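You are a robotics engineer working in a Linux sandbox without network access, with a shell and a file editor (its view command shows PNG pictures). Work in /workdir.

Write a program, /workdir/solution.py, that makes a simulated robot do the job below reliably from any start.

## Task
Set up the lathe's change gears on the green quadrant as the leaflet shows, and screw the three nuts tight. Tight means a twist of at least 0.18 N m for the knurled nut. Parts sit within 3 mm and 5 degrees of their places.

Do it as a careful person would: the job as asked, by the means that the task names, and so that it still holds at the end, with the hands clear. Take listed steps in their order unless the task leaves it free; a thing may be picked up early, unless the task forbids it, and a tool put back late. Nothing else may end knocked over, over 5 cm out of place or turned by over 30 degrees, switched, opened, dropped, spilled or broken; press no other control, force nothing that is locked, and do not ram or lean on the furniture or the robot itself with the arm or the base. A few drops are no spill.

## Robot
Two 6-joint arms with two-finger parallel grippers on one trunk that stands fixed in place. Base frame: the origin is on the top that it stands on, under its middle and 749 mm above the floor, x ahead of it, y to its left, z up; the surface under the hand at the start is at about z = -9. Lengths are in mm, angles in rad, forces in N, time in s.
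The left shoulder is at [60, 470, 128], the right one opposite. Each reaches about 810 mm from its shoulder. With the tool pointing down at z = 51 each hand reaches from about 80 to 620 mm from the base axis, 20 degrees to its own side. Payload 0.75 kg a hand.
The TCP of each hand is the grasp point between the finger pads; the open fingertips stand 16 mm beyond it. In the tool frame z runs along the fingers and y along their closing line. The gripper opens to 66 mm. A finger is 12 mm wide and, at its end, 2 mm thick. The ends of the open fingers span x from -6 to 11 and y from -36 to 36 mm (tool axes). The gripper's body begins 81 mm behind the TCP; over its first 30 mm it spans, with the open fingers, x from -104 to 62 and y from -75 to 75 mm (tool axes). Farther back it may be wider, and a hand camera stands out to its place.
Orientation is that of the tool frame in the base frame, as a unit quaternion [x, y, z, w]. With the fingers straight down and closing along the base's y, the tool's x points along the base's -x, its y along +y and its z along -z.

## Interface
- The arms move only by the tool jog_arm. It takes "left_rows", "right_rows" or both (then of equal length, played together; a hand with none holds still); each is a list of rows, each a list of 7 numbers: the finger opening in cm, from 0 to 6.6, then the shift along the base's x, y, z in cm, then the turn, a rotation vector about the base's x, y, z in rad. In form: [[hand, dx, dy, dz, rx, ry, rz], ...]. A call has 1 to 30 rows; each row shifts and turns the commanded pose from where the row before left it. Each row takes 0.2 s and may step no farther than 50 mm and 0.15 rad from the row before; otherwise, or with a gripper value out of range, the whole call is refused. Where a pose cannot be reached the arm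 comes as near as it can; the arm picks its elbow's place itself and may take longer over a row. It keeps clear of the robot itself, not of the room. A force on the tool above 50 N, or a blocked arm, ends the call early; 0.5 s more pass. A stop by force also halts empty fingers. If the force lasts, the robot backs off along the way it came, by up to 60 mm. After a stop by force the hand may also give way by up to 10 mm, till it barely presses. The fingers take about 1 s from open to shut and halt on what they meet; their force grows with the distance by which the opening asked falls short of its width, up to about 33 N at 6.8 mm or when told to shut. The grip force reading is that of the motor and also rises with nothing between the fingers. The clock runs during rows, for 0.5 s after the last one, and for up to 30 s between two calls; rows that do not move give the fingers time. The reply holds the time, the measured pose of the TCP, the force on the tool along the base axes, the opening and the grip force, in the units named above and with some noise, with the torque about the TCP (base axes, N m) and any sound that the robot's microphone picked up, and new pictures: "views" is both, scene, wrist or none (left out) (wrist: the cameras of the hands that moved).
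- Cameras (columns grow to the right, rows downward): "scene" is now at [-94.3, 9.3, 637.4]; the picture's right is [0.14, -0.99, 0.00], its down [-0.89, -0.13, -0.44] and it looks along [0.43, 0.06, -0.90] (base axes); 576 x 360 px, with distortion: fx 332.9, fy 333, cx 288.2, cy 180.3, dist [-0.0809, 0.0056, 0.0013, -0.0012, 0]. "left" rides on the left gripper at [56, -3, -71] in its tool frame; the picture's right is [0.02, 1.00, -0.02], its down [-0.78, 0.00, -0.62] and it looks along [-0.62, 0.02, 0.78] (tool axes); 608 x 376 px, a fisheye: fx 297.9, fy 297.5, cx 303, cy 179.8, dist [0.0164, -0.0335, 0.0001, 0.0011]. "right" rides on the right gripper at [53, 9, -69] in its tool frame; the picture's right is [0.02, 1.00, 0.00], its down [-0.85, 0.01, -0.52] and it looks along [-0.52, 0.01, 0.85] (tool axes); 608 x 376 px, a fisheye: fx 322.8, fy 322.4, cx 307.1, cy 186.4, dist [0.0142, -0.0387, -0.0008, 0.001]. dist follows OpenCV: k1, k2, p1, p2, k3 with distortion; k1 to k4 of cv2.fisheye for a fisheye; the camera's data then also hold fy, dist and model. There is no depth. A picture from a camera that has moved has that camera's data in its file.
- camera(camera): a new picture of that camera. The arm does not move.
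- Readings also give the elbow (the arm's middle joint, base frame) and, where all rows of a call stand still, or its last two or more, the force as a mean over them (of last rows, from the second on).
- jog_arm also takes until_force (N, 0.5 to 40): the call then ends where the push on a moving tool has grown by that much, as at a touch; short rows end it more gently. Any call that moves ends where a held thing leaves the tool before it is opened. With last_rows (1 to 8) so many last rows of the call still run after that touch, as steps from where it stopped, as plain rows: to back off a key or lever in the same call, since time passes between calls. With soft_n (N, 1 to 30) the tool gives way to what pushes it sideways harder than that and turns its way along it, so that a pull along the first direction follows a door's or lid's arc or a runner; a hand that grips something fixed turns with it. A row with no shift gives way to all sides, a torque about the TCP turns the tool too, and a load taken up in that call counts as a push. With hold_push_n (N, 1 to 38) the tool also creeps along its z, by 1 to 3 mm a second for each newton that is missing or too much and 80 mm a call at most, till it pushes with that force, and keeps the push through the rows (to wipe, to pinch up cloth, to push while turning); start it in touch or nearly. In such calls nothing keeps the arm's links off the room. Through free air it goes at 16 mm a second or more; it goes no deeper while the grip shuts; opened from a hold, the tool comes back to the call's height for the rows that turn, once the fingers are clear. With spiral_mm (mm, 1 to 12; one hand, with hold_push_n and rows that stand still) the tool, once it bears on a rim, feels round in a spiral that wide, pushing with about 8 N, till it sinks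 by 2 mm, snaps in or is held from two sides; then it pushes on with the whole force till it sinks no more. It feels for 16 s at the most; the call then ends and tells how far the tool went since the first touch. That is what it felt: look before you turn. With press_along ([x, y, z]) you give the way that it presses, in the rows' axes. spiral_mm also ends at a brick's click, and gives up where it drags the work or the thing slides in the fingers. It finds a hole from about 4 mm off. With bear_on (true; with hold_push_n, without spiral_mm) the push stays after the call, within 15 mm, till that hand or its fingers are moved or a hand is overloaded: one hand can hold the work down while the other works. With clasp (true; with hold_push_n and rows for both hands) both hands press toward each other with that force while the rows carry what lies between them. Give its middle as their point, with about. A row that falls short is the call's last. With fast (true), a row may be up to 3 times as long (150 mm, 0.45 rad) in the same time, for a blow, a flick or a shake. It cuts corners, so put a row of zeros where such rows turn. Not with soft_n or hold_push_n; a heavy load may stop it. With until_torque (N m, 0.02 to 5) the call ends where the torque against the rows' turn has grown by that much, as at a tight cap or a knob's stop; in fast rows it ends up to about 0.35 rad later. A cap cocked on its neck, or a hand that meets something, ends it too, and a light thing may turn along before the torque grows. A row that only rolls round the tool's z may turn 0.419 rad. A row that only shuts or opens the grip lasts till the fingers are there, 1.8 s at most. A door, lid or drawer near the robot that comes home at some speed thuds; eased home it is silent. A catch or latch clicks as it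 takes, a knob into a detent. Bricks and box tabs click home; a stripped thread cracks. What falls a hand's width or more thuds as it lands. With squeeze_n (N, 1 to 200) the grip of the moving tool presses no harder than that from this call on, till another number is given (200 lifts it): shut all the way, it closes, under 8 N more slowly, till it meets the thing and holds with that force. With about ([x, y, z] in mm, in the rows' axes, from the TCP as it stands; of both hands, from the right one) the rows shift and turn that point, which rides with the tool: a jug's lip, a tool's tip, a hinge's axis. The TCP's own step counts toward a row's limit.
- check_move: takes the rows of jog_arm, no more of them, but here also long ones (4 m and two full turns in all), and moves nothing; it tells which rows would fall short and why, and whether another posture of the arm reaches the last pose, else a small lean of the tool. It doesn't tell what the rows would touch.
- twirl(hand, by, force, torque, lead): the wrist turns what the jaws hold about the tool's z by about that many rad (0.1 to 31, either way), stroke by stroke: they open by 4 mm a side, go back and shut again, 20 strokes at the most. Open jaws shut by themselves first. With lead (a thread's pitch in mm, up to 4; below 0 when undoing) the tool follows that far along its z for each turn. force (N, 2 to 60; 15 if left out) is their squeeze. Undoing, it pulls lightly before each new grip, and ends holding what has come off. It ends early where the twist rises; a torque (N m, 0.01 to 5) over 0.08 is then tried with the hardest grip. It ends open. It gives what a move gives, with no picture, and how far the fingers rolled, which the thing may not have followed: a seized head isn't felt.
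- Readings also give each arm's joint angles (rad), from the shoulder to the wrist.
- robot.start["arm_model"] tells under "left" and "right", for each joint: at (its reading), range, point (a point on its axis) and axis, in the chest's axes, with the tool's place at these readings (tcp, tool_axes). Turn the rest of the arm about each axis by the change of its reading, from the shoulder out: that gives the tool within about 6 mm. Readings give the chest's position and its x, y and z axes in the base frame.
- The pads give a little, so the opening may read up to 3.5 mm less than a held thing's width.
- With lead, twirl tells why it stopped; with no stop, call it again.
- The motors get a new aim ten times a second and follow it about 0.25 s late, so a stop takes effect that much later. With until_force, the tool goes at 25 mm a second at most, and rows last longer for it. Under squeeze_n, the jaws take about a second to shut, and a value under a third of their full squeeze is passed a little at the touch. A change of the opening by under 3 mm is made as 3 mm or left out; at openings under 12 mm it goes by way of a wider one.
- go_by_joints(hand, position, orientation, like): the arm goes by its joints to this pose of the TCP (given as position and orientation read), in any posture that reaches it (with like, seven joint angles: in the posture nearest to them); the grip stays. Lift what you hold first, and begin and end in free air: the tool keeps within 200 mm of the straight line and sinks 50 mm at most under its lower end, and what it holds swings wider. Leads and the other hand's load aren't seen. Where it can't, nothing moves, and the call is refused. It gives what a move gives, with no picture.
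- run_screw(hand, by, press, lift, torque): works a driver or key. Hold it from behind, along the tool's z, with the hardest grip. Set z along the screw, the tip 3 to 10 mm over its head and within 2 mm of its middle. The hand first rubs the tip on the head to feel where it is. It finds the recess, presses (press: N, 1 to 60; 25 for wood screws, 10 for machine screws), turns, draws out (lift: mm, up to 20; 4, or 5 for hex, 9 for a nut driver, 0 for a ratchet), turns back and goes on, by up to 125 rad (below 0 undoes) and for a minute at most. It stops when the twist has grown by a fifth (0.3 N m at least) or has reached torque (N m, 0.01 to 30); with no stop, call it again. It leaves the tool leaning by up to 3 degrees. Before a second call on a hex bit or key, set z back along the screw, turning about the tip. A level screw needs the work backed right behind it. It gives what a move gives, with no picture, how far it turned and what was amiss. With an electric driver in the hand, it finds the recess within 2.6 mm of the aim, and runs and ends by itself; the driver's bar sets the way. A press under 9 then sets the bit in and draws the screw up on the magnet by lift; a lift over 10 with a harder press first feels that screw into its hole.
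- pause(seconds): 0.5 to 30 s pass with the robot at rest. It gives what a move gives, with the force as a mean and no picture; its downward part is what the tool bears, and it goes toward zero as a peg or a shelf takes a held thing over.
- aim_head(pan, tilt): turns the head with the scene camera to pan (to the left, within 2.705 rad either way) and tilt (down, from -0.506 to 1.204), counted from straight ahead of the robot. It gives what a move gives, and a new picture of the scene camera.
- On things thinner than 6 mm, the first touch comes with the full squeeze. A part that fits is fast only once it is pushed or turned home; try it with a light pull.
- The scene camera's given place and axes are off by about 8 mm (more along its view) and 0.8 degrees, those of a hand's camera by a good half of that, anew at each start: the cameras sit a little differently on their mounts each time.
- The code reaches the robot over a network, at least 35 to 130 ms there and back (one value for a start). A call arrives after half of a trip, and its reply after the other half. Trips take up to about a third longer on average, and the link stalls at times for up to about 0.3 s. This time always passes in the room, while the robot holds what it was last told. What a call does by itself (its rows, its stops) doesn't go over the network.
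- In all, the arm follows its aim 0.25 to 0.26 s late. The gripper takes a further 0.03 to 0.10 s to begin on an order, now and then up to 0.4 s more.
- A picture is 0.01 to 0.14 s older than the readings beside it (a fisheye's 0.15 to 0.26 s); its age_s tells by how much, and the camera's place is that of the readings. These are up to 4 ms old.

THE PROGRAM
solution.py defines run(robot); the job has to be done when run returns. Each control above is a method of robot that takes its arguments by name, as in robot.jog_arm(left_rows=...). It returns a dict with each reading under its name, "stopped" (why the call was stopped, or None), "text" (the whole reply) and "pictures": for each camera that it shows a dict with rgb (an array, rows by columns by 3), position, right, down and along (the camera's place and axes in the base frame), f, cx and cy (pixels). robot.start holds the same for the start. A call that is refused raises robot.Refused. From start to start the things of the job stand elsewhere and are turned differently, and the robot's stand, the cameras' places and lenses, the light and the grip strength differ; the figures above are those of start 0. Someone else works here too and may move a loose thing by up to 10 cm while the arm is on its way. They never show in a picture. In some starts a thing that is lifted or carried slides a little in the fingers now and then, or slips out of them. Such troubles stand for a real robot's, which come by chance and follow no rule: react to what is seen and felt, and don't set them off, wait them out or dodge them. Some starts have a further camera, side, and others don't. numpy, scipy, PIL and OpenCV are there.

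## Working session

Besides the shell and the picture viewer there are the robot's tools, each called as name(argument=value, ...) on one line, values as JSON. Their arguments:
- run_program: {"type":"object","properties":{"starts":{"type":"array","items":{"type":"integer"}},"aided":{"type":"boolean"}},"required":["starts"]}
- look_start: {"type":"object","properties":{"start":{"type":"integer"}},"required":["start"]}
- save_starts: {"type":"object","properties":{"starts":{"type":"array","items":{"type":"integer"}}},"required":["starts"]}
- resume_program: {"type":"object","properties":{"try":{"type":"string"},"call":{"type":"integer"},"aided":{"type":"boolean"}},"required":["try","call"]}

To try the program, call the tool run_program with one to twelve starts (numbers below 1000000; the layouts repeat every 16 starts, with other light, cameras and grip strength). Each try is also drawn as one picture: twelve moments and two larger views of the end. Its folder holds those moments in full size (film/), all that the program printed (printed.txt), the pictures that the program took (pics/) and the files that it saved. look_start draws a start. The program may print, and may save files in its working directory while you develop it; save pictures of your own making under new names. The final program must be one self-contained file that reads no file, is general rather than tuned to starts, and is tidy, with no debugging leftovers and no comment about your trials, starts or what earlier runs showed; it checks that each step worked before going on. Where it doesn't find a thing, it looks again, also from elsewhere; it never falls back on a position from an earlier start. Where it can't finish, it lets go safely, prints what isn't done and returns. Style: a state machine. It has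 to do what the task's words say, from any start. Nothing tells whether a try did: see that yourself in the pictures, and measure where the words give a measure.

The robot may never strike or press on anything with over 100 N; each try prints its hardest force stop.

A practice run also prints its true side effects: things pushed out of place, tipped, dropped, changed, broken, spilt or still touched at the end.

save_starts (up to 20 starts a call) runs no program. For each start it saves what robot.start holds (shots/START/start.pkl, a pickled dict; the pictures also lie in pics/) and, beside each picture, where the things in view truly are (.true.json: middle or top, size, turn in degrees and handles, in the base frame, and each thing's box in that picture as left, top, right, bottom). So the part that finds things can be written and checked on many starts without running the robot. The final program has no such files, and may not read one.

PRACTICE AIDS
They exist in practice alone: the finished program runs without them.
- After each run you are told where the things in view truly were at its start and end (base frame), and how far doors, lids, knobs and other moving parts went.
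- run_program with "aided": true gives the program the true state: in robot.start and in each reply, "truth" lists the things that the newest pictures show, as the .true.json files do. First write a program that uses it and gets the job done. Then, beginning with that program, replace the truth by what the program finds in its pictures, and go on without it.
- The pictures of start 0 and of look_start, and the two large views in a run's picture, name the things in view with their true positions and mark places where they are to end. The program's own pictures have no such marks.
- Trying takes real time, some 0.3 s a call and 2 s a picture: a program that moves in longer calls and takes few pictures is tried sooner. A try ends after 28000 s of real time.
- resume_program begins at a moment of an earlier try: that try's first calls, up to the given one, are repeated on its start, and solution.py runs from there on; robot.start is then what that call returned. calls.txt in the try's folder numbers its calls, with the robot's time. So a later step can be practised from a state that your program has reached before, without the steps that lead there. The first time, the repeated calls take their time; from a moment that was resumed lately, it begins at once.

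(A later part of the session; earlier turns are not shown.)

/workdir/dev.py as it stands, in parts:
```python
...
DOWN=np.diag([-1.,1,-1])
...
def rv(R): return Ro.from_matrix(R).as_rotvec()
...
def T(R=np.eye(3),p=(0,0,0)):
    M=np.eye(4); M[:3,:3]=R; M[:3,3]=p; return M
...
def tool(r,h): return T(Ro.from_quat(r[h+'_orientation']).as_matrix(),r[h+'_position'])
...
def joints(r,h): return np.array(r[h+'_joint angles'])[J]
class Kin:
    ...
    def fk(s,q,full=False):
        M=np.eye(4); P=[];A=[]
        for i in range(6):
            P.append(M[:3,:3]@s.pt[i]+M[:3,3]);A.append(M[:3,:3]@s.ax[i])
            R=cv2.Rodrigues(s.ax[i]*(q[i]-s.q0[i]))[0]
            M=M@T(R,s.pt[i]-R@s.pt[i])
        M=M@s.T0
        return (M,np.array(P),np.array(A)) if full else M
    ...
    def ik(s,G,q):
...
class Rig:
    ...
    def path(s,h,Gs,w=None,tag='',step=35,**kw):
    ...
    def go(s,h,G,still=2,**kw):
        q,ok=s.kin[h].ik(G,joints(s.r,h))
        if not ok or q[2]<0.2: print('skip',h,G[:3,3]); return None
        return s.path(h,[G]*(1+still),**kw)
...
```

View /workdir/view/a.png

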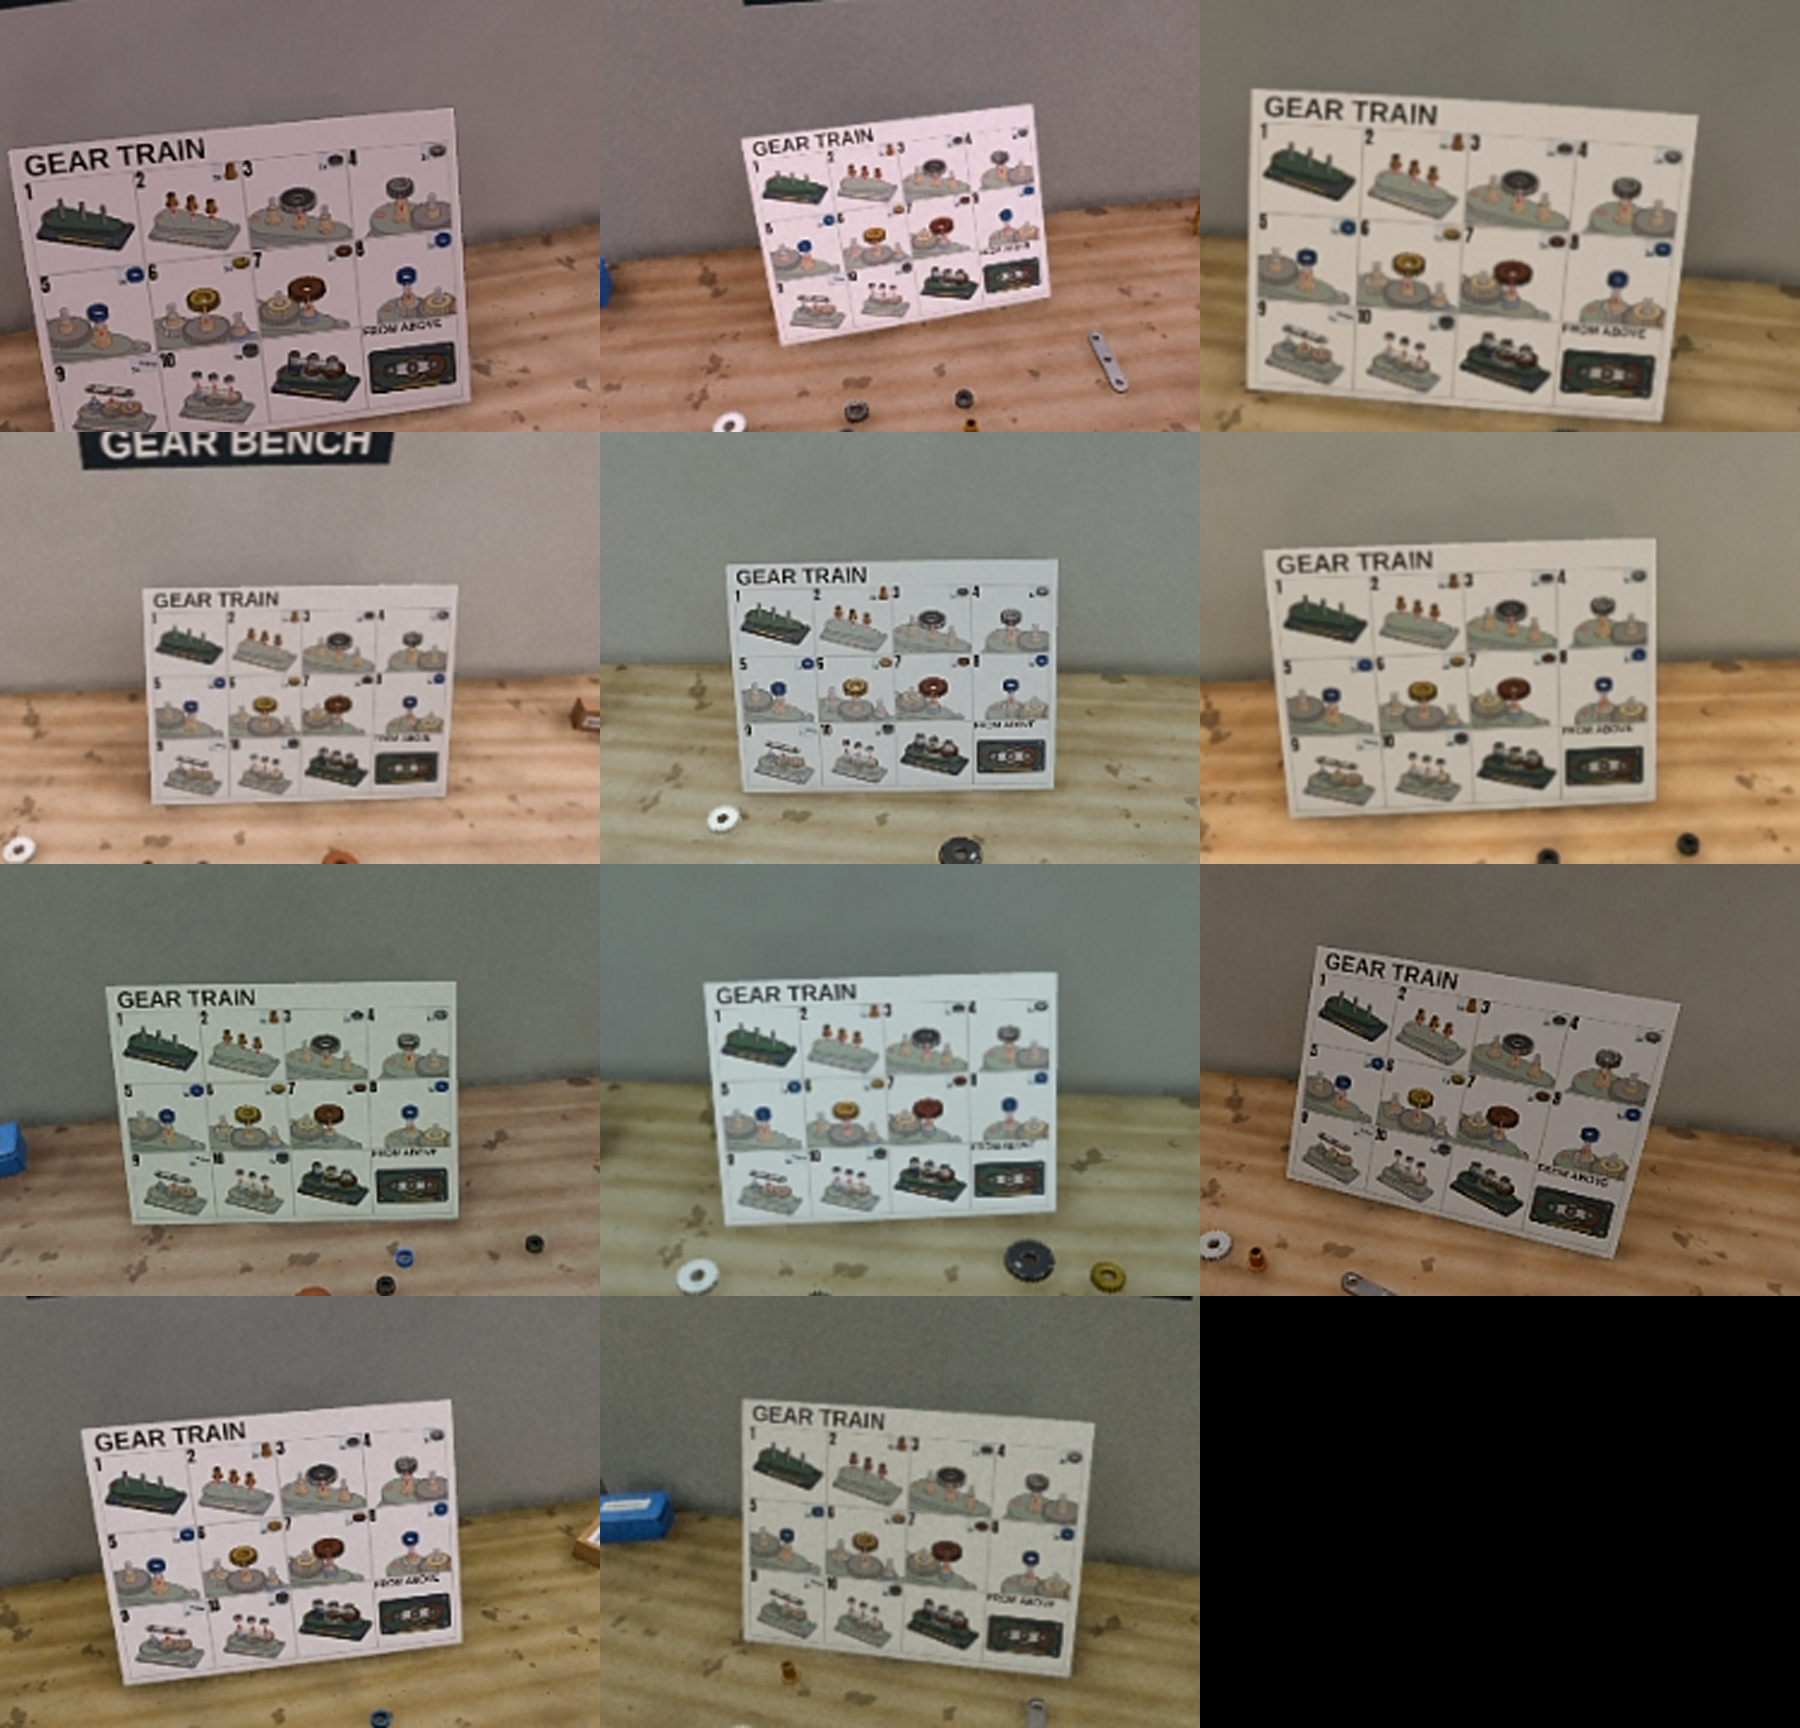

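View /workdir/view/b.png

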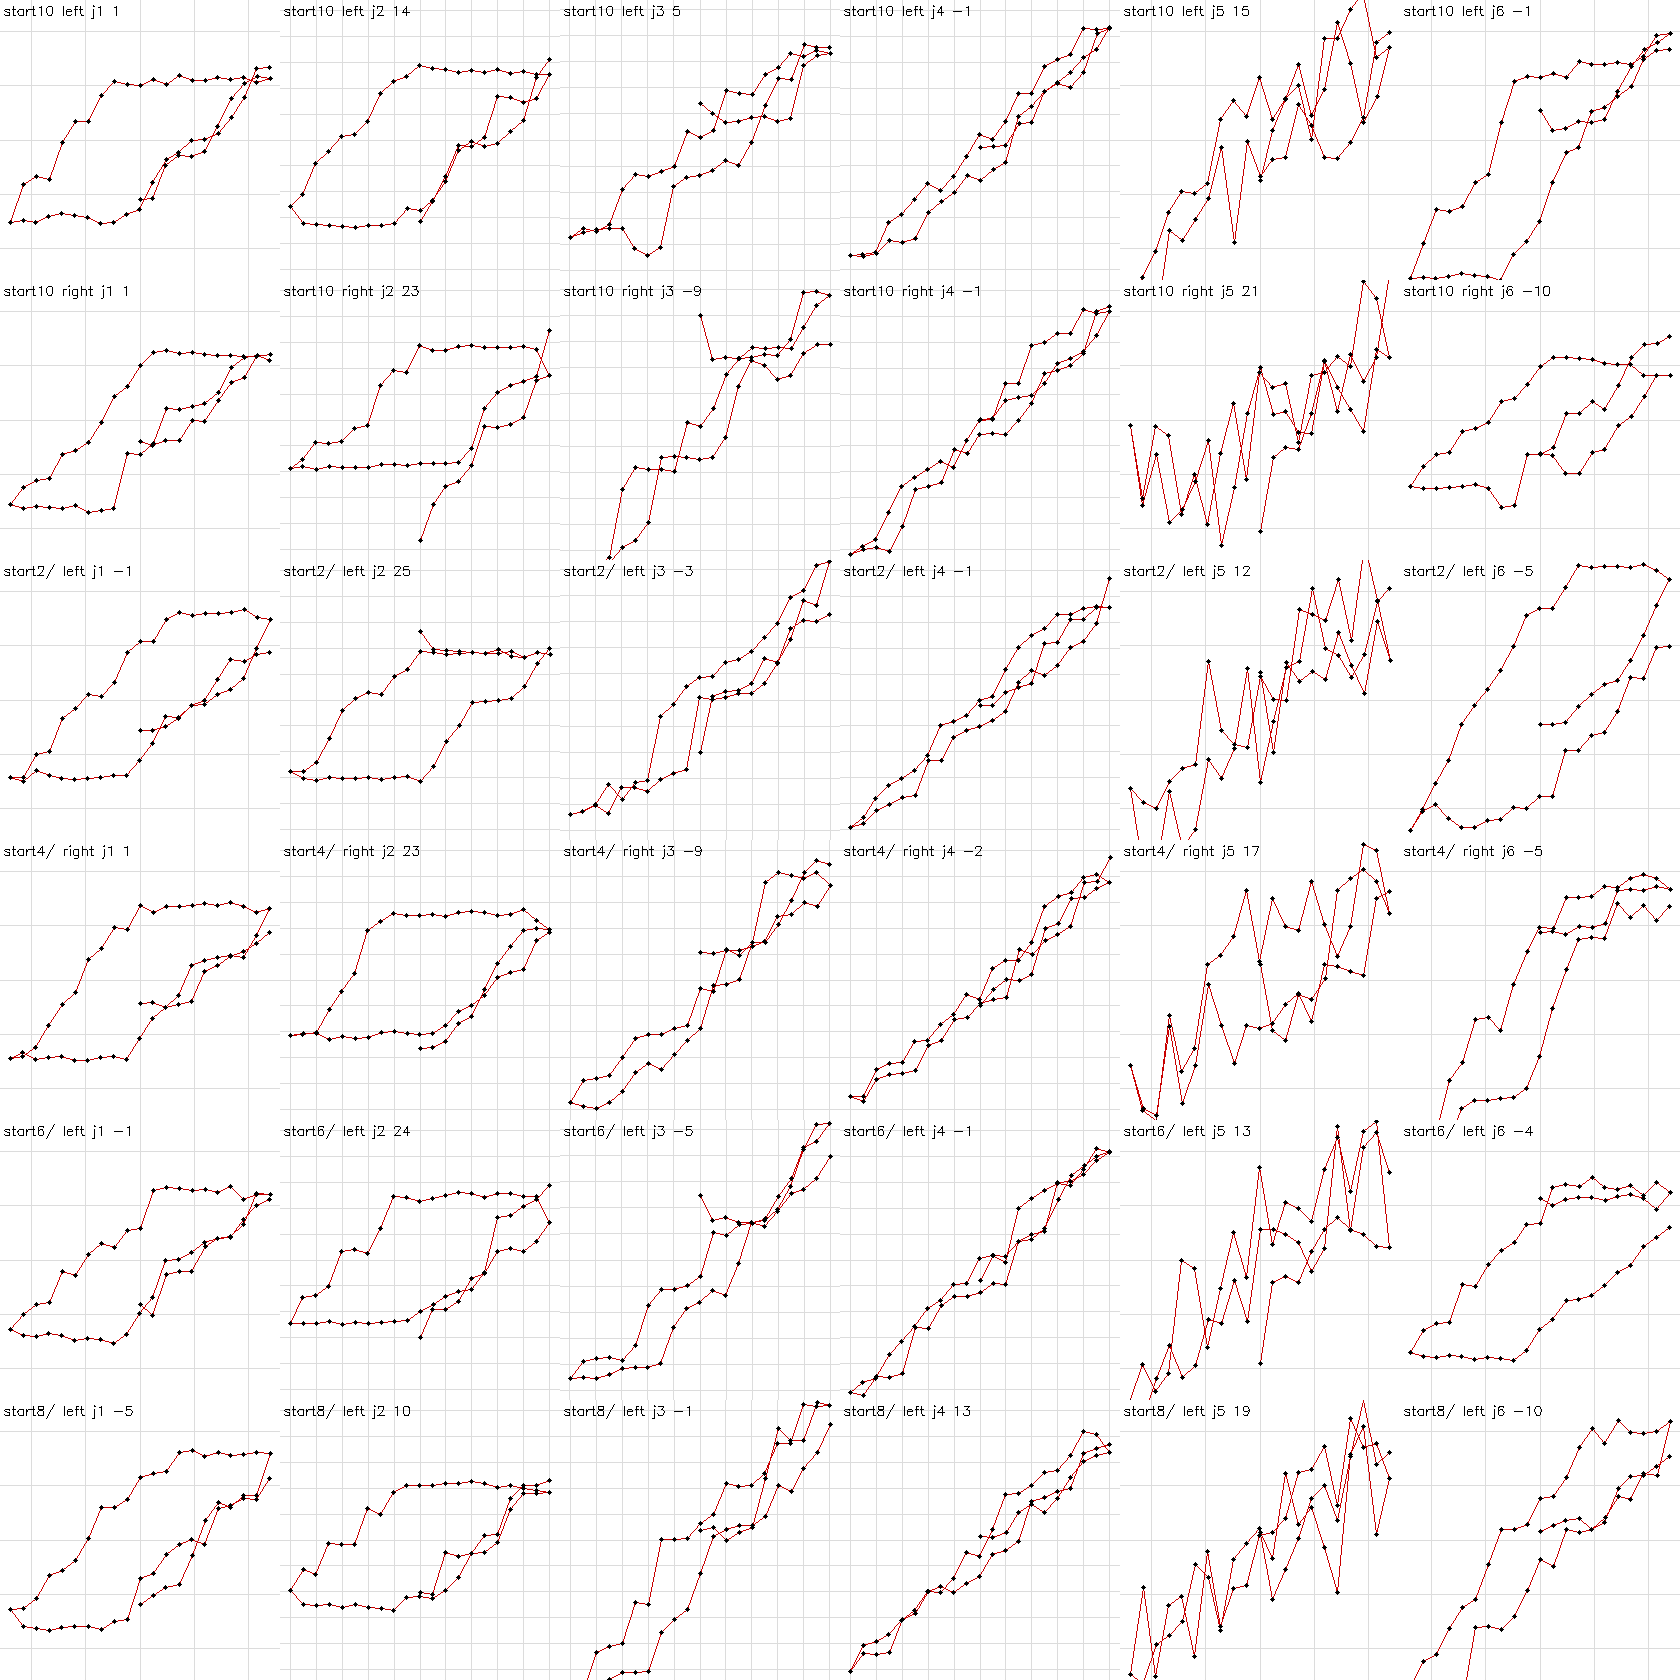

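```bash
cd /workdir; cat > an1.py <<'EOF'
from dev import *
np.set_printoptions(precision=1,suppress=True,linewidth=200)
L=pickle.load(open('runs/005_start6/log.pkl','rb'));h='left'
K=Kin(L[0],h); S=[r for r in L if r.get('hand')==h and r['tag']=='sweep']
for r in S[8:32]:
    q=joints(r,h); M=tool(r,h); qc,_=K.ik(r['cmd'],q)
    print(M[:3,3]-r['cmd'][:3,3],rv(M[:3,:3]@r['cmd'][:3,:3].T)*1e3,q*1e3,(q-qc)*1e3,r[h+'_force'],r['clock'])
EOF
python3 an1.py
```

```text
[ 3.3  2.5 -2.2] [9.9 2.2 0.2] [1171.  590. 1025.   17. 1588. -400.] [-7.2  5.3 -0.3 -2.7  6.2 -7.5] [0.9, -1.4, 1.3] 58.3
[ 2.5  2.2 -2.6] [ 9.2  1.9 -4.2] [1175.  592. 1030.   21. 1587. -400.] [-4.4  4.8  2.2 -1.2  4.  -8.7] [0.7, 0.8, 0.7] 59.1
[ 3.5  1.8 -2.5] [ 7.3  0.1 -2.8] [1175.  595. 1030.   23. 1587. -398.] [-5.6  5.3 -0.3 -1.7  2.8 -7.9] [-0.8, 0.7, 0.0] 59.9
[ 1.5  3.5 -5.9] [23.5 10.4 -1.4] [1175.  600. 1026.   23. 1599. -398.] [-4.4 12.8 -1.8  0.8 16.  -6.7] [-1.8, 4.9, -1.3] 60.7
[ 1.3  3.8 -7.5] [28.2 12.2 -2.8] [1175.  600. 1025.   17. 1597. -398.] [-3.2 15.3 -0.3 -2.7 15.2 -5.5] [-1.1, 3.3, 0.7] 61.5
[ 0.9  1.9 -8.2] [24.6  8.3 -2.7] [1175.  600. 1019.   16. 1592. -398.] [-2.  17.8 -3.8 -1.2 11.4 -4.3] [-0.3, 1.0, 0.1] 62.3
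[-0.3  2.4 -9.1] [30.8 14.4 -2.6] [1175.  600. 1016.   16. 1597. -398.] [-0.8 20.3 -4.3  1.3 17.6 -3.1] [-1.0, 3.6, -2.6] 63.1
[-0.9  1.4 -9.5] [28.5 14.8 -2.5] [1175.  600. 1011.   14. 1593. -398.] [ 0.4 22.8 -6.8  1.8 14.8 -1.9] [0.1, -0.3, -0.5] 63.9
[ -1.4   0.6 -11.7] [30.5 16.6 -1. ] [1175.  600. 1011.   12. 1588. -398.] [ 1.6 25.3 -4.3  2.3 11.  -0.7] [-0.3, -0.4, 0.2] 64.7
[ -2.5   1.2 -13.7] [36.7 19.9 -2.4] [1175.  600. 1011.   10. 1590. -398.] [ 2.8 27.8 -1.8  2.8 14.2  0.5] [-0.7, 1.4, -2.1] 65.5
[ -1.8   1.9 -14.9] [44.3 13.2 -2.4] [1175.  600. 1009.    2. 1590. -398.] [ 4.  30.3 -1.3 -2.7 15.4  1.7] [-0.9, -1.1, 0.1] 66.4
[ -3.    1.5 -16.8] [43.4 17.9 -2.3] [1175.  600. 1009.    2. 1587. -398.] [ 5.2 32.8  1.2 -0.2 13.6  2.9] [-0.3, 1.8, -1.1] 67.2
[ -2.4   2.1 -15.9] [46.7 21.2 -2.2] [1171.  600. 1000.    2. 1593. -401.] [ 2.4 35.3 -5.3  2.3 20.8  1.1] [-0.4, 1.5, -1.2] 68.0
[ -1.8   0.5 -17.9] [42.9 17.5 -2.2] [1171.  600.  998.   -3. 1583. -401.] [ 3.6 37.8 -4.8 -0.2 12.   2.3] [1.2, -4.0, -0.4] 68.7
[ -2.6   1.6 -19.9] [51.9 23.6 -2.1] [1169.  600.  998.   -3. 1587. -403.] [ 2.8 40.3 -2.4  2.3 17.2  1.5] [0.4, -1.0, -2.0] 69.5
[ -3.1   1.  -18.8] [46.7 21.3 -3.5] [1169.  593.  998.   -7. 1583. -403.] [ 4.  35.8  0.2  0.8 14.4  2.7] [-0.1, -0.6, -2.0] 70.3
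[ -2.9  -0.  -17.5] [38.7 19.  -3.5] [1168.  590.  995.   -9. 1578. -405.] [ 4.2 35.3 -0.3  1.3 10.6  1.9] [1.6, -3.7, 0.0] 71.2
[ -2.6   0.6 -17.6] [46.2 20.9 -3.4] [1166.  590.  988.  -12. 1585. -407.] [ 3.4 37.8 -4.8  0.8 18.8  1.1] [1.1, -2.5, -1.0] 72.0
[ -3.4   0.6 -18.6] [49.4 21.4 -3.4] [1166.  590.  984.  -14. 1585. -407.] [ 4.6 40.3 -6.3  1.3 20.   2.3] [-1.3, -0.3, -1.1] 72.8
[ -2.2  -0.2 -17.5] [39.9 17.7 -3.5] [1164.  583.  984.  -17. 1574. -412.] [ 3.8 35.8 -3.8  0.8 10.2 -1.5] [1.5, -3.6, 0.2] 73.5
[ -2.3   0.  -18.5] [41.8 16.9 -3.5] [1164.  581.  984.  -23. 1574. -412.] [ 5.  36.3 -1.3 -2.7 11.4 -0.3] [0.9, -2.3, -0.9] 74.3
[ -3.2   0.7 -20.3] [49.2 21.7 -3.4] [1162.  581.  984.  -23. 1576. -412.] [ 4.2 38.8  1.1 -0.2 14.6  0.9] [-0.3, -0.7, -1.6] 75.2
[ -3.    0.1 -18.8] [44.  19.5 -3.5] [1161.  576.  981.  -24. 1573. -415.] [ 4.4 36.3  0.6  1.3 12.8 -0.9] [0.8, -4.2, 0.0] 76.0
[ -1.2  -0.1 -16.7] [37.9 13.2 -3.5] [1161.  576.  981.  -24. 1571. -415.] [ 3.2 33.8 -1.8 -1.2  9.6 -2.1] [1.5, -2.6, 0.0] 76.8
```

```bash
cd /workdir; cat > solution.py <<'EOF'
import sys; sys.path.insert(0,'/workdir')
from dev import *
np.set_printoptions(precision=1,suppress=True,linewidth=200)
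def run(robot):
    g=Rig(robot); h='left'; K=g.kin[h]; f=open('o.txt','w')
    for k in g.cmd: g.cmd[k]=T(DOWN,g.cmd[k][:3,3]+[0,0,8])
    g.go('right',T(DOWN,[280,-470,260]))
    def show(t,r):
        q=joints(r,h); qc,_=K.ik(g.cmd[h],q)
        print(t,r['clock'],r[h+'_position'],(q-qc)*1e3,r[h+'_force'],file=f)
    G=T(Rz(-1.57)@DOWN,[260,0,150]); show('go',g.go(h,G,still=0))
    for i in range(5): show(' pause',robot.pause(seconds=.5))
    q0=K.ik(G,joints(g.r,h))[0]; A=np.array([12,25,25,25,12,12])*1e-4
    for k in (1,2,3):
        show('step',g.path(h,[K.fk(q0-A*k)]))
        for i in range(4): show(' pause',robot.pause(seconds=.5))
    for i in range(4): show(' zero',g.path(h,[g.cmd[h]]))
    for i in range(4):
        r=robot.camera(camera='left'); print('cam',r.get('clock'),r['pictures']['left']['position'],file=f)
    q0=q0-A*3
    for k in range(1,9): show('j5',g.path(h,[K.fk(q0+[0,0,0,0,k*.002,0])]*3))
    G=T(Rz(-1.57)@DOWN,[260,0,110]); g.cmd[h]=G
    r=robot.go_by_joints(hand=h,position=[260,0,110],orientation=list(map(float,Ro.from_matrix(G[:3,:3]).as_quat()))); show('gbj',r)
    for i in range(4): show(' pause',robot.pause(seconds=.5))
    for i in range(2): show(' zero',g.path(h,[g.cmd[h]]))
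EOF
```

```text
(no output)
```

run_program(starts=[6], aided=true)

```text
start 6: the program ran to its end; ended at 48 s after 45 calls; force stops 0; side effects: none; picture: runs/006_start6/film.png
truly, at the start (base frame, mm): 
truly, at the end (base frame, mm): steel change gear middle [157.0, -126.0, -2.0], turned -133.0 degrees; iron change gear middle [274.0, -250.0, -2.0], turned -112.0 degrees; brass change gear middle [16.0, 188.0, -2.0], turned 58.0 degrees; fibre change gear middle [343.0, 118.0, -2.0], turned -147.0 degrees; gear bush middle [111.0, 177.0, 5.0], turned -157.0 degrees; gear bush middle [293.0, 185.0, 5.0], turned 31.0 degrees; gear bush middle [247.0, 346.0, 5.0], turned -32.0 degrees; spacer collar middle [130.0, -208.0, -2.0], turned -169.0 degrees; spacer collar middle [138.0, 116.0, -2.0], turned 108.0 degrees; tie bar middle [347.0, 229.0, -3.0], turned 86.0 degrees; knurled nut middle [430.0, -157.0, 0.0], turned 103.0 degrees; knurled nut middle [345.0, -138.0, 0.0], turned -57.0 degrees; knurled nut middle [408.0, -7.0, 0.0], turned -166.0 degrees; leaflet middle [570.0, 82.0, 121.0], turned -86.0 degrees; nylon change gear middle [352.0, 360.0, -2.0], turned -139.0 degrees
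```

```bash
cd /workdir; cat runs/006*/o.txt
```

```text
go 6.8 [259.9, 4.0, 138.6] [-2.6  9.3 22.7  0.3 -3.2  1.1] [-2.1, 5.4, -1.4]
 pause 7.8 [260.4, 3.1, 138.2] [-2.6 13.3 17.7  0.3 -3.2 -0.9] [-2.1, 4.2, -0.8]
 pause 8.9 [260.4, 3.1, 138.2] [-2.6 13.3 17.7  0.3 -3.2 -0.9] [-1.3, 5.2, -2.2]
 pause 10.0 [260.4, 3.1, 138.2] [-2.6 13.3 17.7  0.3 -3.2 -0.9] [-2.4, 4.4, 0.2]
 pause 11.1 [260.4, 3.1, 138.2] [-2.6 13.3 17.7  0.3 -3.2 -0.9] [-1.0, 5.0, -0.7]
 pause 12.2 [260.4, 3.1, 138.2] [-2.6 13.3 17.7  0.3 -3.2 -0.9] [-2.5, 4.6, -0.2]
step 13.0 [261.3, 2.6, 140.2] [-1.4 16.8 11.2  0.8  3.  -1.7] [-0.8, 5.4, -1.7]
 pause 14.1 [261.3, 2.6, 140.2] [-1.4 16.8 11.2  0.8  3.  -1.7] [-1.9, 4.8, -0.3]
 pause 15.1 [261.3, 2.6, 140.2] [-1.4 16.8 11.2  0.8  3.  -1.7] [-2.5, 4.2, -0.4]
 pause 16.2 [261.3, 2.6, 140.2] [-1.4 16.8 11.2  0.8  3.  -1.7] [-2.1, 6.2, -1.6]
 pause 17.3 [261.3, 2.6, 140.2] [-1.4 16.8 11.2  0.8  3.  -1.7] [-1.5, 5.0, -2.6]
step 18.1 [261.8, 1.5, 140.3] [-0.2 19.3 13.7  2.3 -0.8 -0.5] [-1.0, 1.1, -0.5]
 pause 19.2 [261.8, 1.5, 140.3] [-0.2 19.3 13.7  2.3 -0.8 -0.5] [-0.6, 2.2, -0.5]
 pause 20.2 [261.8, 1.5, 140.3] [-0.2 19.3 13.7  2.3 -0.8 -0.5] [-1.2, 1.6, -1.1]
 pause 21.3 [261.8, 1.5, 140.3] [-0.2 19.3 13.7  2.3 -0.8 -0.5] [0.0, 1.3, -1.0]
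 pause 22.4 [261.8, 1.5, 140.3] [-0.2 19.3 13.7  2.3 -0.8 -0.5] [-0.2, 2.5, -0.7]
step 23.2 [262.0, 1.3, 140.3] [ 1.  21.8 16.2  4.8 -1.6  0.7] [-0.7, 0.1, -0.5]
 pause 24.3 [262.0, 1.3, 140.3] [ 1.  21.8 16.2  4.8 -1.6  0.7] [-0.7, 0.9, -0.8]
 pause 25.4 [262.0, 1.3, 140.3] [ 1.  21.8 16.2  4.8 -1.6  0.7] [-0.3, 0.5, 0.4]
 pause 26.4 [262.0, 1.3, 140.3] [ 1.  21.8 16.2  4.8 -1.6  0.7] [-0.7, 0.4, -0.7]
 pause 27.5 [262.0, 1.3, 140.3] [ 1.  21.8 16.2  4.8 -1.6  0.7] [-0.6, 0.3, -1.6]
 zero 28.3 [262.0, 1.3, 140.3] [ 1.  21.8 16.2  4.8 -1.6  0.7] [0.2, 1.0, -1.3]
 zero 29.1 [262.0, 1.3, 140.3] [ 1.  21.8 16.2  4.8 -1.6  0.7] [-0.8, 0.6, -0.1]
 zero 29.9 [262.0, 1.3, 140.3] [ 1.  21.8 16.2  4.8 -1.6  0.7] [-1.4, 1.0, 0.0]
 zero 30.7 [262.0, 1.3, 140.3] [ 1.  21.8 16.2  4.8 -1.6  0.7] [-0.9, -0.5, -1.1]
cam None [261.6  50.3 207.7]
cam None [261.6  50.3 207.7]
cam None [261.6  50.3 207.7]
cam None [261.6  50.3 207.7]
j5 32.2 [262.2, 0.8, 140.4] [ 1.  21.8 16.2  4.8 -4.6  0.7] [-0.3, -1.4, 0.3]
j5 33.4 [262.1, 1.9, 140.7] [ 1.  21.8 14.2  2.8 -1.6  0.7] [-1.3, 3.9, -1.4]
j5 34.6 [262.1, 1.9, 140.7] [ 1.  21.8 14.2  2.8 -3.6  0.7] [-1.3, 3.7, -1.8]
j5 35.8 [262.0, 1.9, 140.7] [ 1.  21.8 14.2  2.8 -5.6  0.7] [0.1, -0.6, 0.1]
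j5 37.1 [262.2, 2.4, 140.7] [ 1.  21.8 14.2  0.8 -5.6  0.7] [-0.1, 0.2, 0.0]
j5 38.3 [262.2, 2.4, 140.7] [ 1.  21.8 14.2  0.8 -7.6  0.7] [-0.2, -0.2, 0.1]
j5 39.5 [262.2, 2.4, 140.7] [ 1.  21.8 14.2  0.8 -9.6  0.7] [-0.1, 0.3, -0.9]
j5 40.7 [262.2, 2.4, 140.7] [  1.   21.8  14.2   0.8 -11.6   0.7] [-0.4, -0.8, -1.3]
gbj 41.6 [262.5, 2.0, 105.9] [-4.6  7.5  1.3 -2.7  0.9 -3. ] [0.1, -0.8, 0.5]
 pause 42.7 [262.5, 2.1, 105.4] [-4.6  7.5  3.3 -2.7 -1.1 -3. ] [-0.2, -0.8, 1.4]
 pause 43.8 [262.5, 2.1, 105.4] [-4.6  7.5  3.3 -2.7 -1.1 -3. ] [0.9, 0.9, 1.7]
 pause 44.9 [262.5, 2.1, 105.4] [-4.6  7.5  3.3 -2.7 -1.1 -3. ] [1.4, -0.5, 0.8]
 pause 46.0 [262.5, 2.1, 105.4] [-4.6  7.5  3.3 -2.7 -1.1 -3. ] [0.1, -1.8, 0.1]
 zero 46.8 [262.5, 2.1, 105.4] [-4.6  7.5  3.3 -2.7 -1.1 -3. ] [0.6, -0.5, 1.3]
 zero 47.6 [262.5, 2.1, 105.4] [-4.6  7.5  3.3 -2.7 -1.1 -3. ] [0.3, -0.2, 0.9]
```

```bash
cd /workdir; cat > solution.py <<'EOF'
import sys; sys.path.insert(0,'/workdir')
from dev import *
np.set_printoptions(precision=1,suppress=True,linewidth=250)
def run(robot):
    g=Rig(robot); h='left'; K=g.kin[h]; f=open('o.txt','w')
    g.go('right',T(DOWN,[280,-470,260]))
    G=T(Rz(-1.57)@DOWN,[260,0,130]); g.go(h,G)
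    def gbj(G):
        g.cmd[h]=G
        g.r=robot.go_by_joints(hand=h,position=list(map(float,G[:3,3])),orientation=list(map(float,Ro.from_matrix(G[:3,:3]).as_quat()))); return g.r
    q0=K.ik(G,joints(g.r,h))[0]; rad=np.array([200,-470,0])/np.hypot(200,470); tan=np.cross([0,0,1],rad)
    def series(name,fn,n):
        gbj(G); R=[fn(k) for k in range(1,n+1)]
        P=np.array([r[h+'_position'] for r in R])-G[:3,3]; Q=(np.array([joints(r,h) for r in R])-q0)*1e3; F=np.array([r[h+'_force'] for r in R])
        print('==',name,file=f)
        for nm,a in(('rad',P@rad),('tan',P@tan),('z',P[:,2]),('Fr',F@rad)): print('  ',nm,' '.join(f'{x:.1f}' for x in a),file=f)
        for j in(1,2,4): print('   j%d'%(j+1),' '.join(f'{x:.0f}' for x in Q[:,j]),file=f)
    sh=lambda d:T(G[:3,:3],G[:3,3]+d)
    e5=np.eye(6)[4]
    series('rad .3',lambda k:g.path(h,[sh(-rad*.3*k)]),24)
    series('rad .7',lambda k:g.path(h,[sh(-rad*.7*k)]),16)
    series('tan .3',lambda k:g.path(h,[sh(tan*.3*k)]),24)
    series('j5 2',lambda k:g.path(h,[K.fk(q0+e5*.002*k)]),20)
    series('j5 6',lambda k:g.path(h,[K.fk(q0+e5*.006*k)]),12)
    series('gbj j5 2',lambda k:gbj(K.fk(q0+e5*.002*k)),16)
    series('z 5x.4',lambda k:g.path(h,[sh([0,0,-2*(k-1)-.4*i]) for i in range(1,6)]),16)
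    series('z 2',lambda k:g.path(h,[sh([0,0,-2*k])]),16)
    series('to and fro',lambda k:g.path(h,[sh(-rad*20),G,G]),12)
EOF
```

```text
(no output)
```

run_program(starts=[6], aided=true)

```text
start 6: the program ran to its end; ended at 157 s after 167 calls; force stops 0; side effects: none; picture: runs/007_start6/film.png
truly, at the start (base frame, mm): 
truly, at the end (base frame, mm): steel change gear middle [157.0, -126.0, -2.0], turned -133.0 degrees; iron change gear middle [274.0, -250.0, -2.0], turned -112.0 degrees; brass change gear middle [16.0, 188.0, -2.0], turned 58.0 degrees; fibre change gear middle [343.0, 118.0, -2.0], turned -147.0 degrees; gear bush middle [111.0, 177.0, 5.0], turned -157.0 degrees; gear bush middle [293.0, 185.0, 5.0], turned 31.0 degrees; gear bush middle [247.0, 346.0, 5.0], turned -32.0 degrees; spacer collar middle [130.0, -208.0, -2.0], turned -169.0 degrees; spacer collar middle [138.0, 116.0, -2.0], turned 108.0 degrees; tie bar middle [347.0, 229.0, -3.0], turned 86.0 degrees; knurled nut middle [430.0, -157.0, 0.0], turned 103.0 degrees; knurled nut middle [345.0, -138.0, 0.0], turned -57.0 degrees; knurled nut middle [408.0, -7.0, 0.0], turned -166.0 degrees; leaflet middle [570.0, 82.0, 121.0], turned -86.0 degrees; nylon change gear middle [352.0, 360.0, -2.0], turned -139.0 degrees
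```

```bash
cd /workdir; cat runs/007*/o.txt
```

```text
== rad .3
   rad -2.9 -2.9 -2.9 -2.9 -2.8 -2.8 -2.8 -3.6 -3.4 -3.4 -4.2 -4.2 -5.4 -5.4 -5.4 -5.4 -6.4 -6.4 -7.4 -7.4 -7.4 -8.2 -8.2 -8.3
   tan 3.1 3.1 3.1 3.1 2.2 2.2 2.2 2.3 2.3 2.3 2.3 2.3 2.4 2.4 2.4 2.4 2.4 2.4 2.1 2.1 2.1 2.2 2.2 2.2
   z -9.7 -9.7 -9.7 -9.7 -10.4 -10.4 -10.4 -11.9 -12.0 -12.0 -12.9 -12.9 -15.0 -15.1 -15.1 -15.1 -16.9 -16.9 -18.4 -18.4 -18.4 -19.0 -19.0 -19.0
   Fr -0.8 -0.6 -1.2 -1.2 3.2 0.1 2.1 2.6 3.4 2.7 3.7 3.8 4.5 4.8 4.3 4.4 6.3 4.7 6.0 5.2 5.9 6.1 4.9 3.6
   j2 10 10 10 10 10 10 10 10 10 10 10 10 10 10 10 10 10 10 10 10 10 6 6 6
   j3 13 13 13 13 17 17 17 22 22 22 26 26 33 33 33 33 40 40 47 47 47 54 54 54
   j5 -1 -1 -1 -1 -4 -4 -4 -6 -8 -8 -6 -6 -10 -10 -10 -10 -11 -11 -15 -15 -15 -20 -20 -20
== rad .7
   rad -3.8 -3.8 -3.4 -3.4 -3.3 -5.2 -5.2 -6.1 -6.9 -7.2 -8.1 -9.1 -9.9 -10.0 -11.0 -12.0
   tan 2.5 2.5 2.4 2.4 2.2 2.2 2.2 2.0 2.1 2.1 2.1 2.1 1.9 2.0 2.1 2.1
   z -9.4 -9.4 -9.4 -9.4 -9.4 -12.7 -12.8 -14.9 -16.4 -16.9 -18.7 -18.0 -17.4 -17.7 -17.9 -17.4
   Fr -5.5 -3.4 1.1 0.7 2.3 4.8 3.7 4.5 5.4 5.6 6.0 5.6 6.1 6.5 5.3 6.4
   j2 6 6 6 6 6 6 6 6 6 6 6 1 -3 -3 -8 -11
   j3 20 20 20 20 20 31 31 38 43 45 52 59 64 64 71 78
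   j5 -3 -3 -4 -4 -6 -8 -8 -11 -13 -15 -18 -20 -22 -22 -25 -29
== tan .3
   rad -3.6 -3.6 -3.6 -3.6 -3.6 -3.6 -3.6 -3.8 -2.0 -2.0 -2.0 -2.0 -2.1 -2.1 -2.1 -2.1 -2.1 -2.1 -2.1 -2.0 -2.3 -2.1 -2.1 -2.1
   tan 2.0 2.0 2.0 2.0 2.0 2.0 2.0 2.1 2.3 2.3 2.3 2.3 2.3 2.3 2.3 2.3 2.4 2.5 2.5 2.8 3.4 3.6 3.6 3.6
   z -9.4 -9.4 -9.4 -9.4 -9.9 -9.9 -9.9 -10.1 -9.4 -9.4 -9.4 -9.4 -9.4 -9.4 -9.4 -9.4 -9.4 -9.4 -9.4 -9.6 -9.5 -9.2 -9.2 -9.2
   Fr -4.7 -3.4 -3.6 -4.8 -4.0 -4.0 -4.2 -5.1 -5.1 -4.9 -3.6 -2.5 -4.1 -4.8 -5.3 -5.4 -2.5 -3.5 -4.0 -0.8 -4.2 -4.0 -4.6 -3.9
   j2 8 8 8 8 10 10 10 10 13 13 13 13 13 13 13 13 13 13 13 13 13 13 13 13
   j3 17 17 17 17 17 17 17 17 8 8 8 8 8 8 8 8 8 8 8 8 8 6 6 6
   j5 1 1 1 1 1 1 1 -1 3 3 3 3 3 3 3 3 3 3 3 1 3 4 4 4
== j5 2
   rad -1.5 -2.2 -4.2 -4.2 -3.9 -4.0 -5.9 -5.9 -6.3 -6.3 -6.3 -8.6 -8.0 -8.0 -7.8 -10.1 -10.1 -10.1 -9.8 -12.1
   tan 2.7 2.5 2.2 2.2 2.2 2.0 2.3 2.3 1.8 1.8 1.8 1.4 2.1 2.1 2.1 1.6 1.6 1.6 1.6 2.0
   z -8.9 -10.8 -10.7 -10.7 -10.7 -11.4 -12.0 -12.0 -11.8 -11.8 -11.8 -11.8 -12.0 -12.0 -12.1 -11.9 -11.9 -11.9 -12.4 -12.2
   Fr 1.2 1.6 -2.6 -2.6 2.9 2.9 -2.3 -0.4 -1.2 -0.5 2.5 -4.0 -0.3 0.9 3.3 -1.8 0.7 0.2 2.7 -4.3
   j2 13 15 13 13 13 13 15 15 13 13 15 15 15 15 15 13 13 13 15 15
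   j3 6 12 12 12 12 13 17 17 17 17 17 17 17 17 17 17 17 17 19 19
   j5 1 -1 6 6 6 4 11 11 13 13 13 25 22 22 20 32 32 32 31 41
== j5 6
   rad -4.2 -5.6 -5.2 -5.5 -8.0 -8.1 -9.5 -12.2 -12.1 -13.1 -14.1 -15.1
   tan 1.3 1.0 1.0 0.8 0.9 0.9 0.8 1.7 1.1 1.0 1.2 1.0
   z -11.5 -8.8 -9.0 -10.0 -9.6 -9.6 -9.6 -9.3 -9.3 -9.4 -9.2 -9.0
   Fr -1.4 -4.1 -0.0 0.7 -1.0 -0.1 -0.2 -1.4 0.4 0.4 0.1 0.9
   j2 13 13 15 15 15 15 15 15 15 15 15 15
   j3 15 6 6 8 8 8 8 8 8 8 8 8
   j5 4 20 18 20 32 34 38 52 52 59 62 67
== gbj j5 2
   rad -1.3 -2.2 -2.2 -2.6 -3.8 -3.9 -5.2 -5.3 -5.1 -6.5 -6.5 -6.5 -6.5 -8.4 -8.4 -8.4
   tan 1.0 0.7 0.7 0.9 0.8 0.9 1.5 1.5 1.5 1.3 1.3 1.3 1.3 1.1 1.1 1.1
   z -10.0 -10.3 -10.3 -10.9 -10.7 -10.7 -10.7 -10.7 -10.7 -10.7 -10.6 -10.6 -10.6 -10.5 -10.5 -10.5
   Fr 1.7 -0.5 -0.1 2.1 -1.0 -0.5 -3.4 -1.6 1.9 -1.3 -0.7 -1.4 0.7 -3.7 -1.6 -0.3
   j2 15 15 15 15 15 15 15 15 15 15 15 15 15 15 15 15
   j3 8 10 10 12 12 12 12 12 12 12 12 12 12 12 12 12
   j5 -3 1 1 1 8 8 15 15 13 20 20 20 20 31 31 31
== z 5x.4
   rad -2.8 -1.2 -1.0 -0.8 -1.3 -1.4 -1.5 -0.8 -1.6 -1.5 -1.6 -1.1 -1.4 -1.4 -0.8 -1.9
   tan 1.2 1.3 1.2 1.3 1.2 1.3 1.3 1.4 1.2 1.3 1.2 1.3 1.3 1.7 1.5 1.6
   z -10.8 -10.8 -12.6 -14.5 -15.7 -17.9 -19.9 -21.7 -25.3 -25.4 -27.3 -28.9 -31.2 -33.3 -34.2 -37.5
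   Fr -2.5 1.8 0.3 0.7 -0.9 -0.7 1.4 -0.1 1.7 0.4 0.5 0.2 0.2 0.6 -0.3 -0.7
   j2 15 15 15 15 15 15 15 18 18 18 18 20 22 22 24 24
   j3 12 12 17 24 27 34 41 41 54 54 59 60 69 74 74 87
   j5 3 -6 -13 -22 -25 -30 -39 -43 -53 -55 -62 -65 -74 -81 -83 -93
== z 2
   rad -3.5 -2.1 -1.4 -0.5 -1.1 -1.6 -1.7 -1.7 -1.2 -0.6 -1.2 -0.8 -1.4 -0.8 -0.9 -1.2
   tan 1.0 1.2 1.1 1.3 1.1 1.1 1.4 1.5 1.4 1.4 1.3 1.4 1.6 1.4 1.5 1.5
   z -16.4 -16.4 -16.3 -17.3 -19.9 -22.9 -24.3 -25.0 -26.4 -26.8 -28.7 -29.4 -32.2 -33.2 -34.6 -36.6
   Fr -1.6 1.9 2.2 2.2 1.3 3.0 2.3 2.9 1.9 1.3 1.1 0.6 1.3 0.5 0.4 0.9
   j2 24 24 24 24 24 24 24 24 24 24 24 24 24 24 24 24
   j3 15 15 15 19 26 36 41 43 48 48 55 59 67 71 76 83
   j5 1 -6 -11 -16 -25 -32 -39 -43 -50 -55 -60 -65 -72 -79 -86 -92
== to and fro
   rad -4.6 -4.4 -4.1 -4.8 -4.8 -4.7 -4.2 -3.9 -3.0 -3.0 -2.4 -3.8
   tan 1.1 1.1 1.2 1.2 1.3 1.3 1.3 0.9 1.2 1.2 1.0 1.2
   z -9.3 -9.4 -9.0 -8.6 -9.9 -10.0 -10.4 -10.1 -10.0 -9.5 -8.9 -9.2
   Fr -5.3 -4.5 -4.6 -5.3 -5.2 -4.1 -4.9 -4.1 -4.8 -4.1 -5.8 -4.6
   j2 6 6 8 4 4 6 8 8 11 11 15 8
   j3 20 20 17 22 24 24 22 20 13 12 5 15
   j5 -1 -1 3 1 -3 -3 -3 -1 1 3 6 3
```

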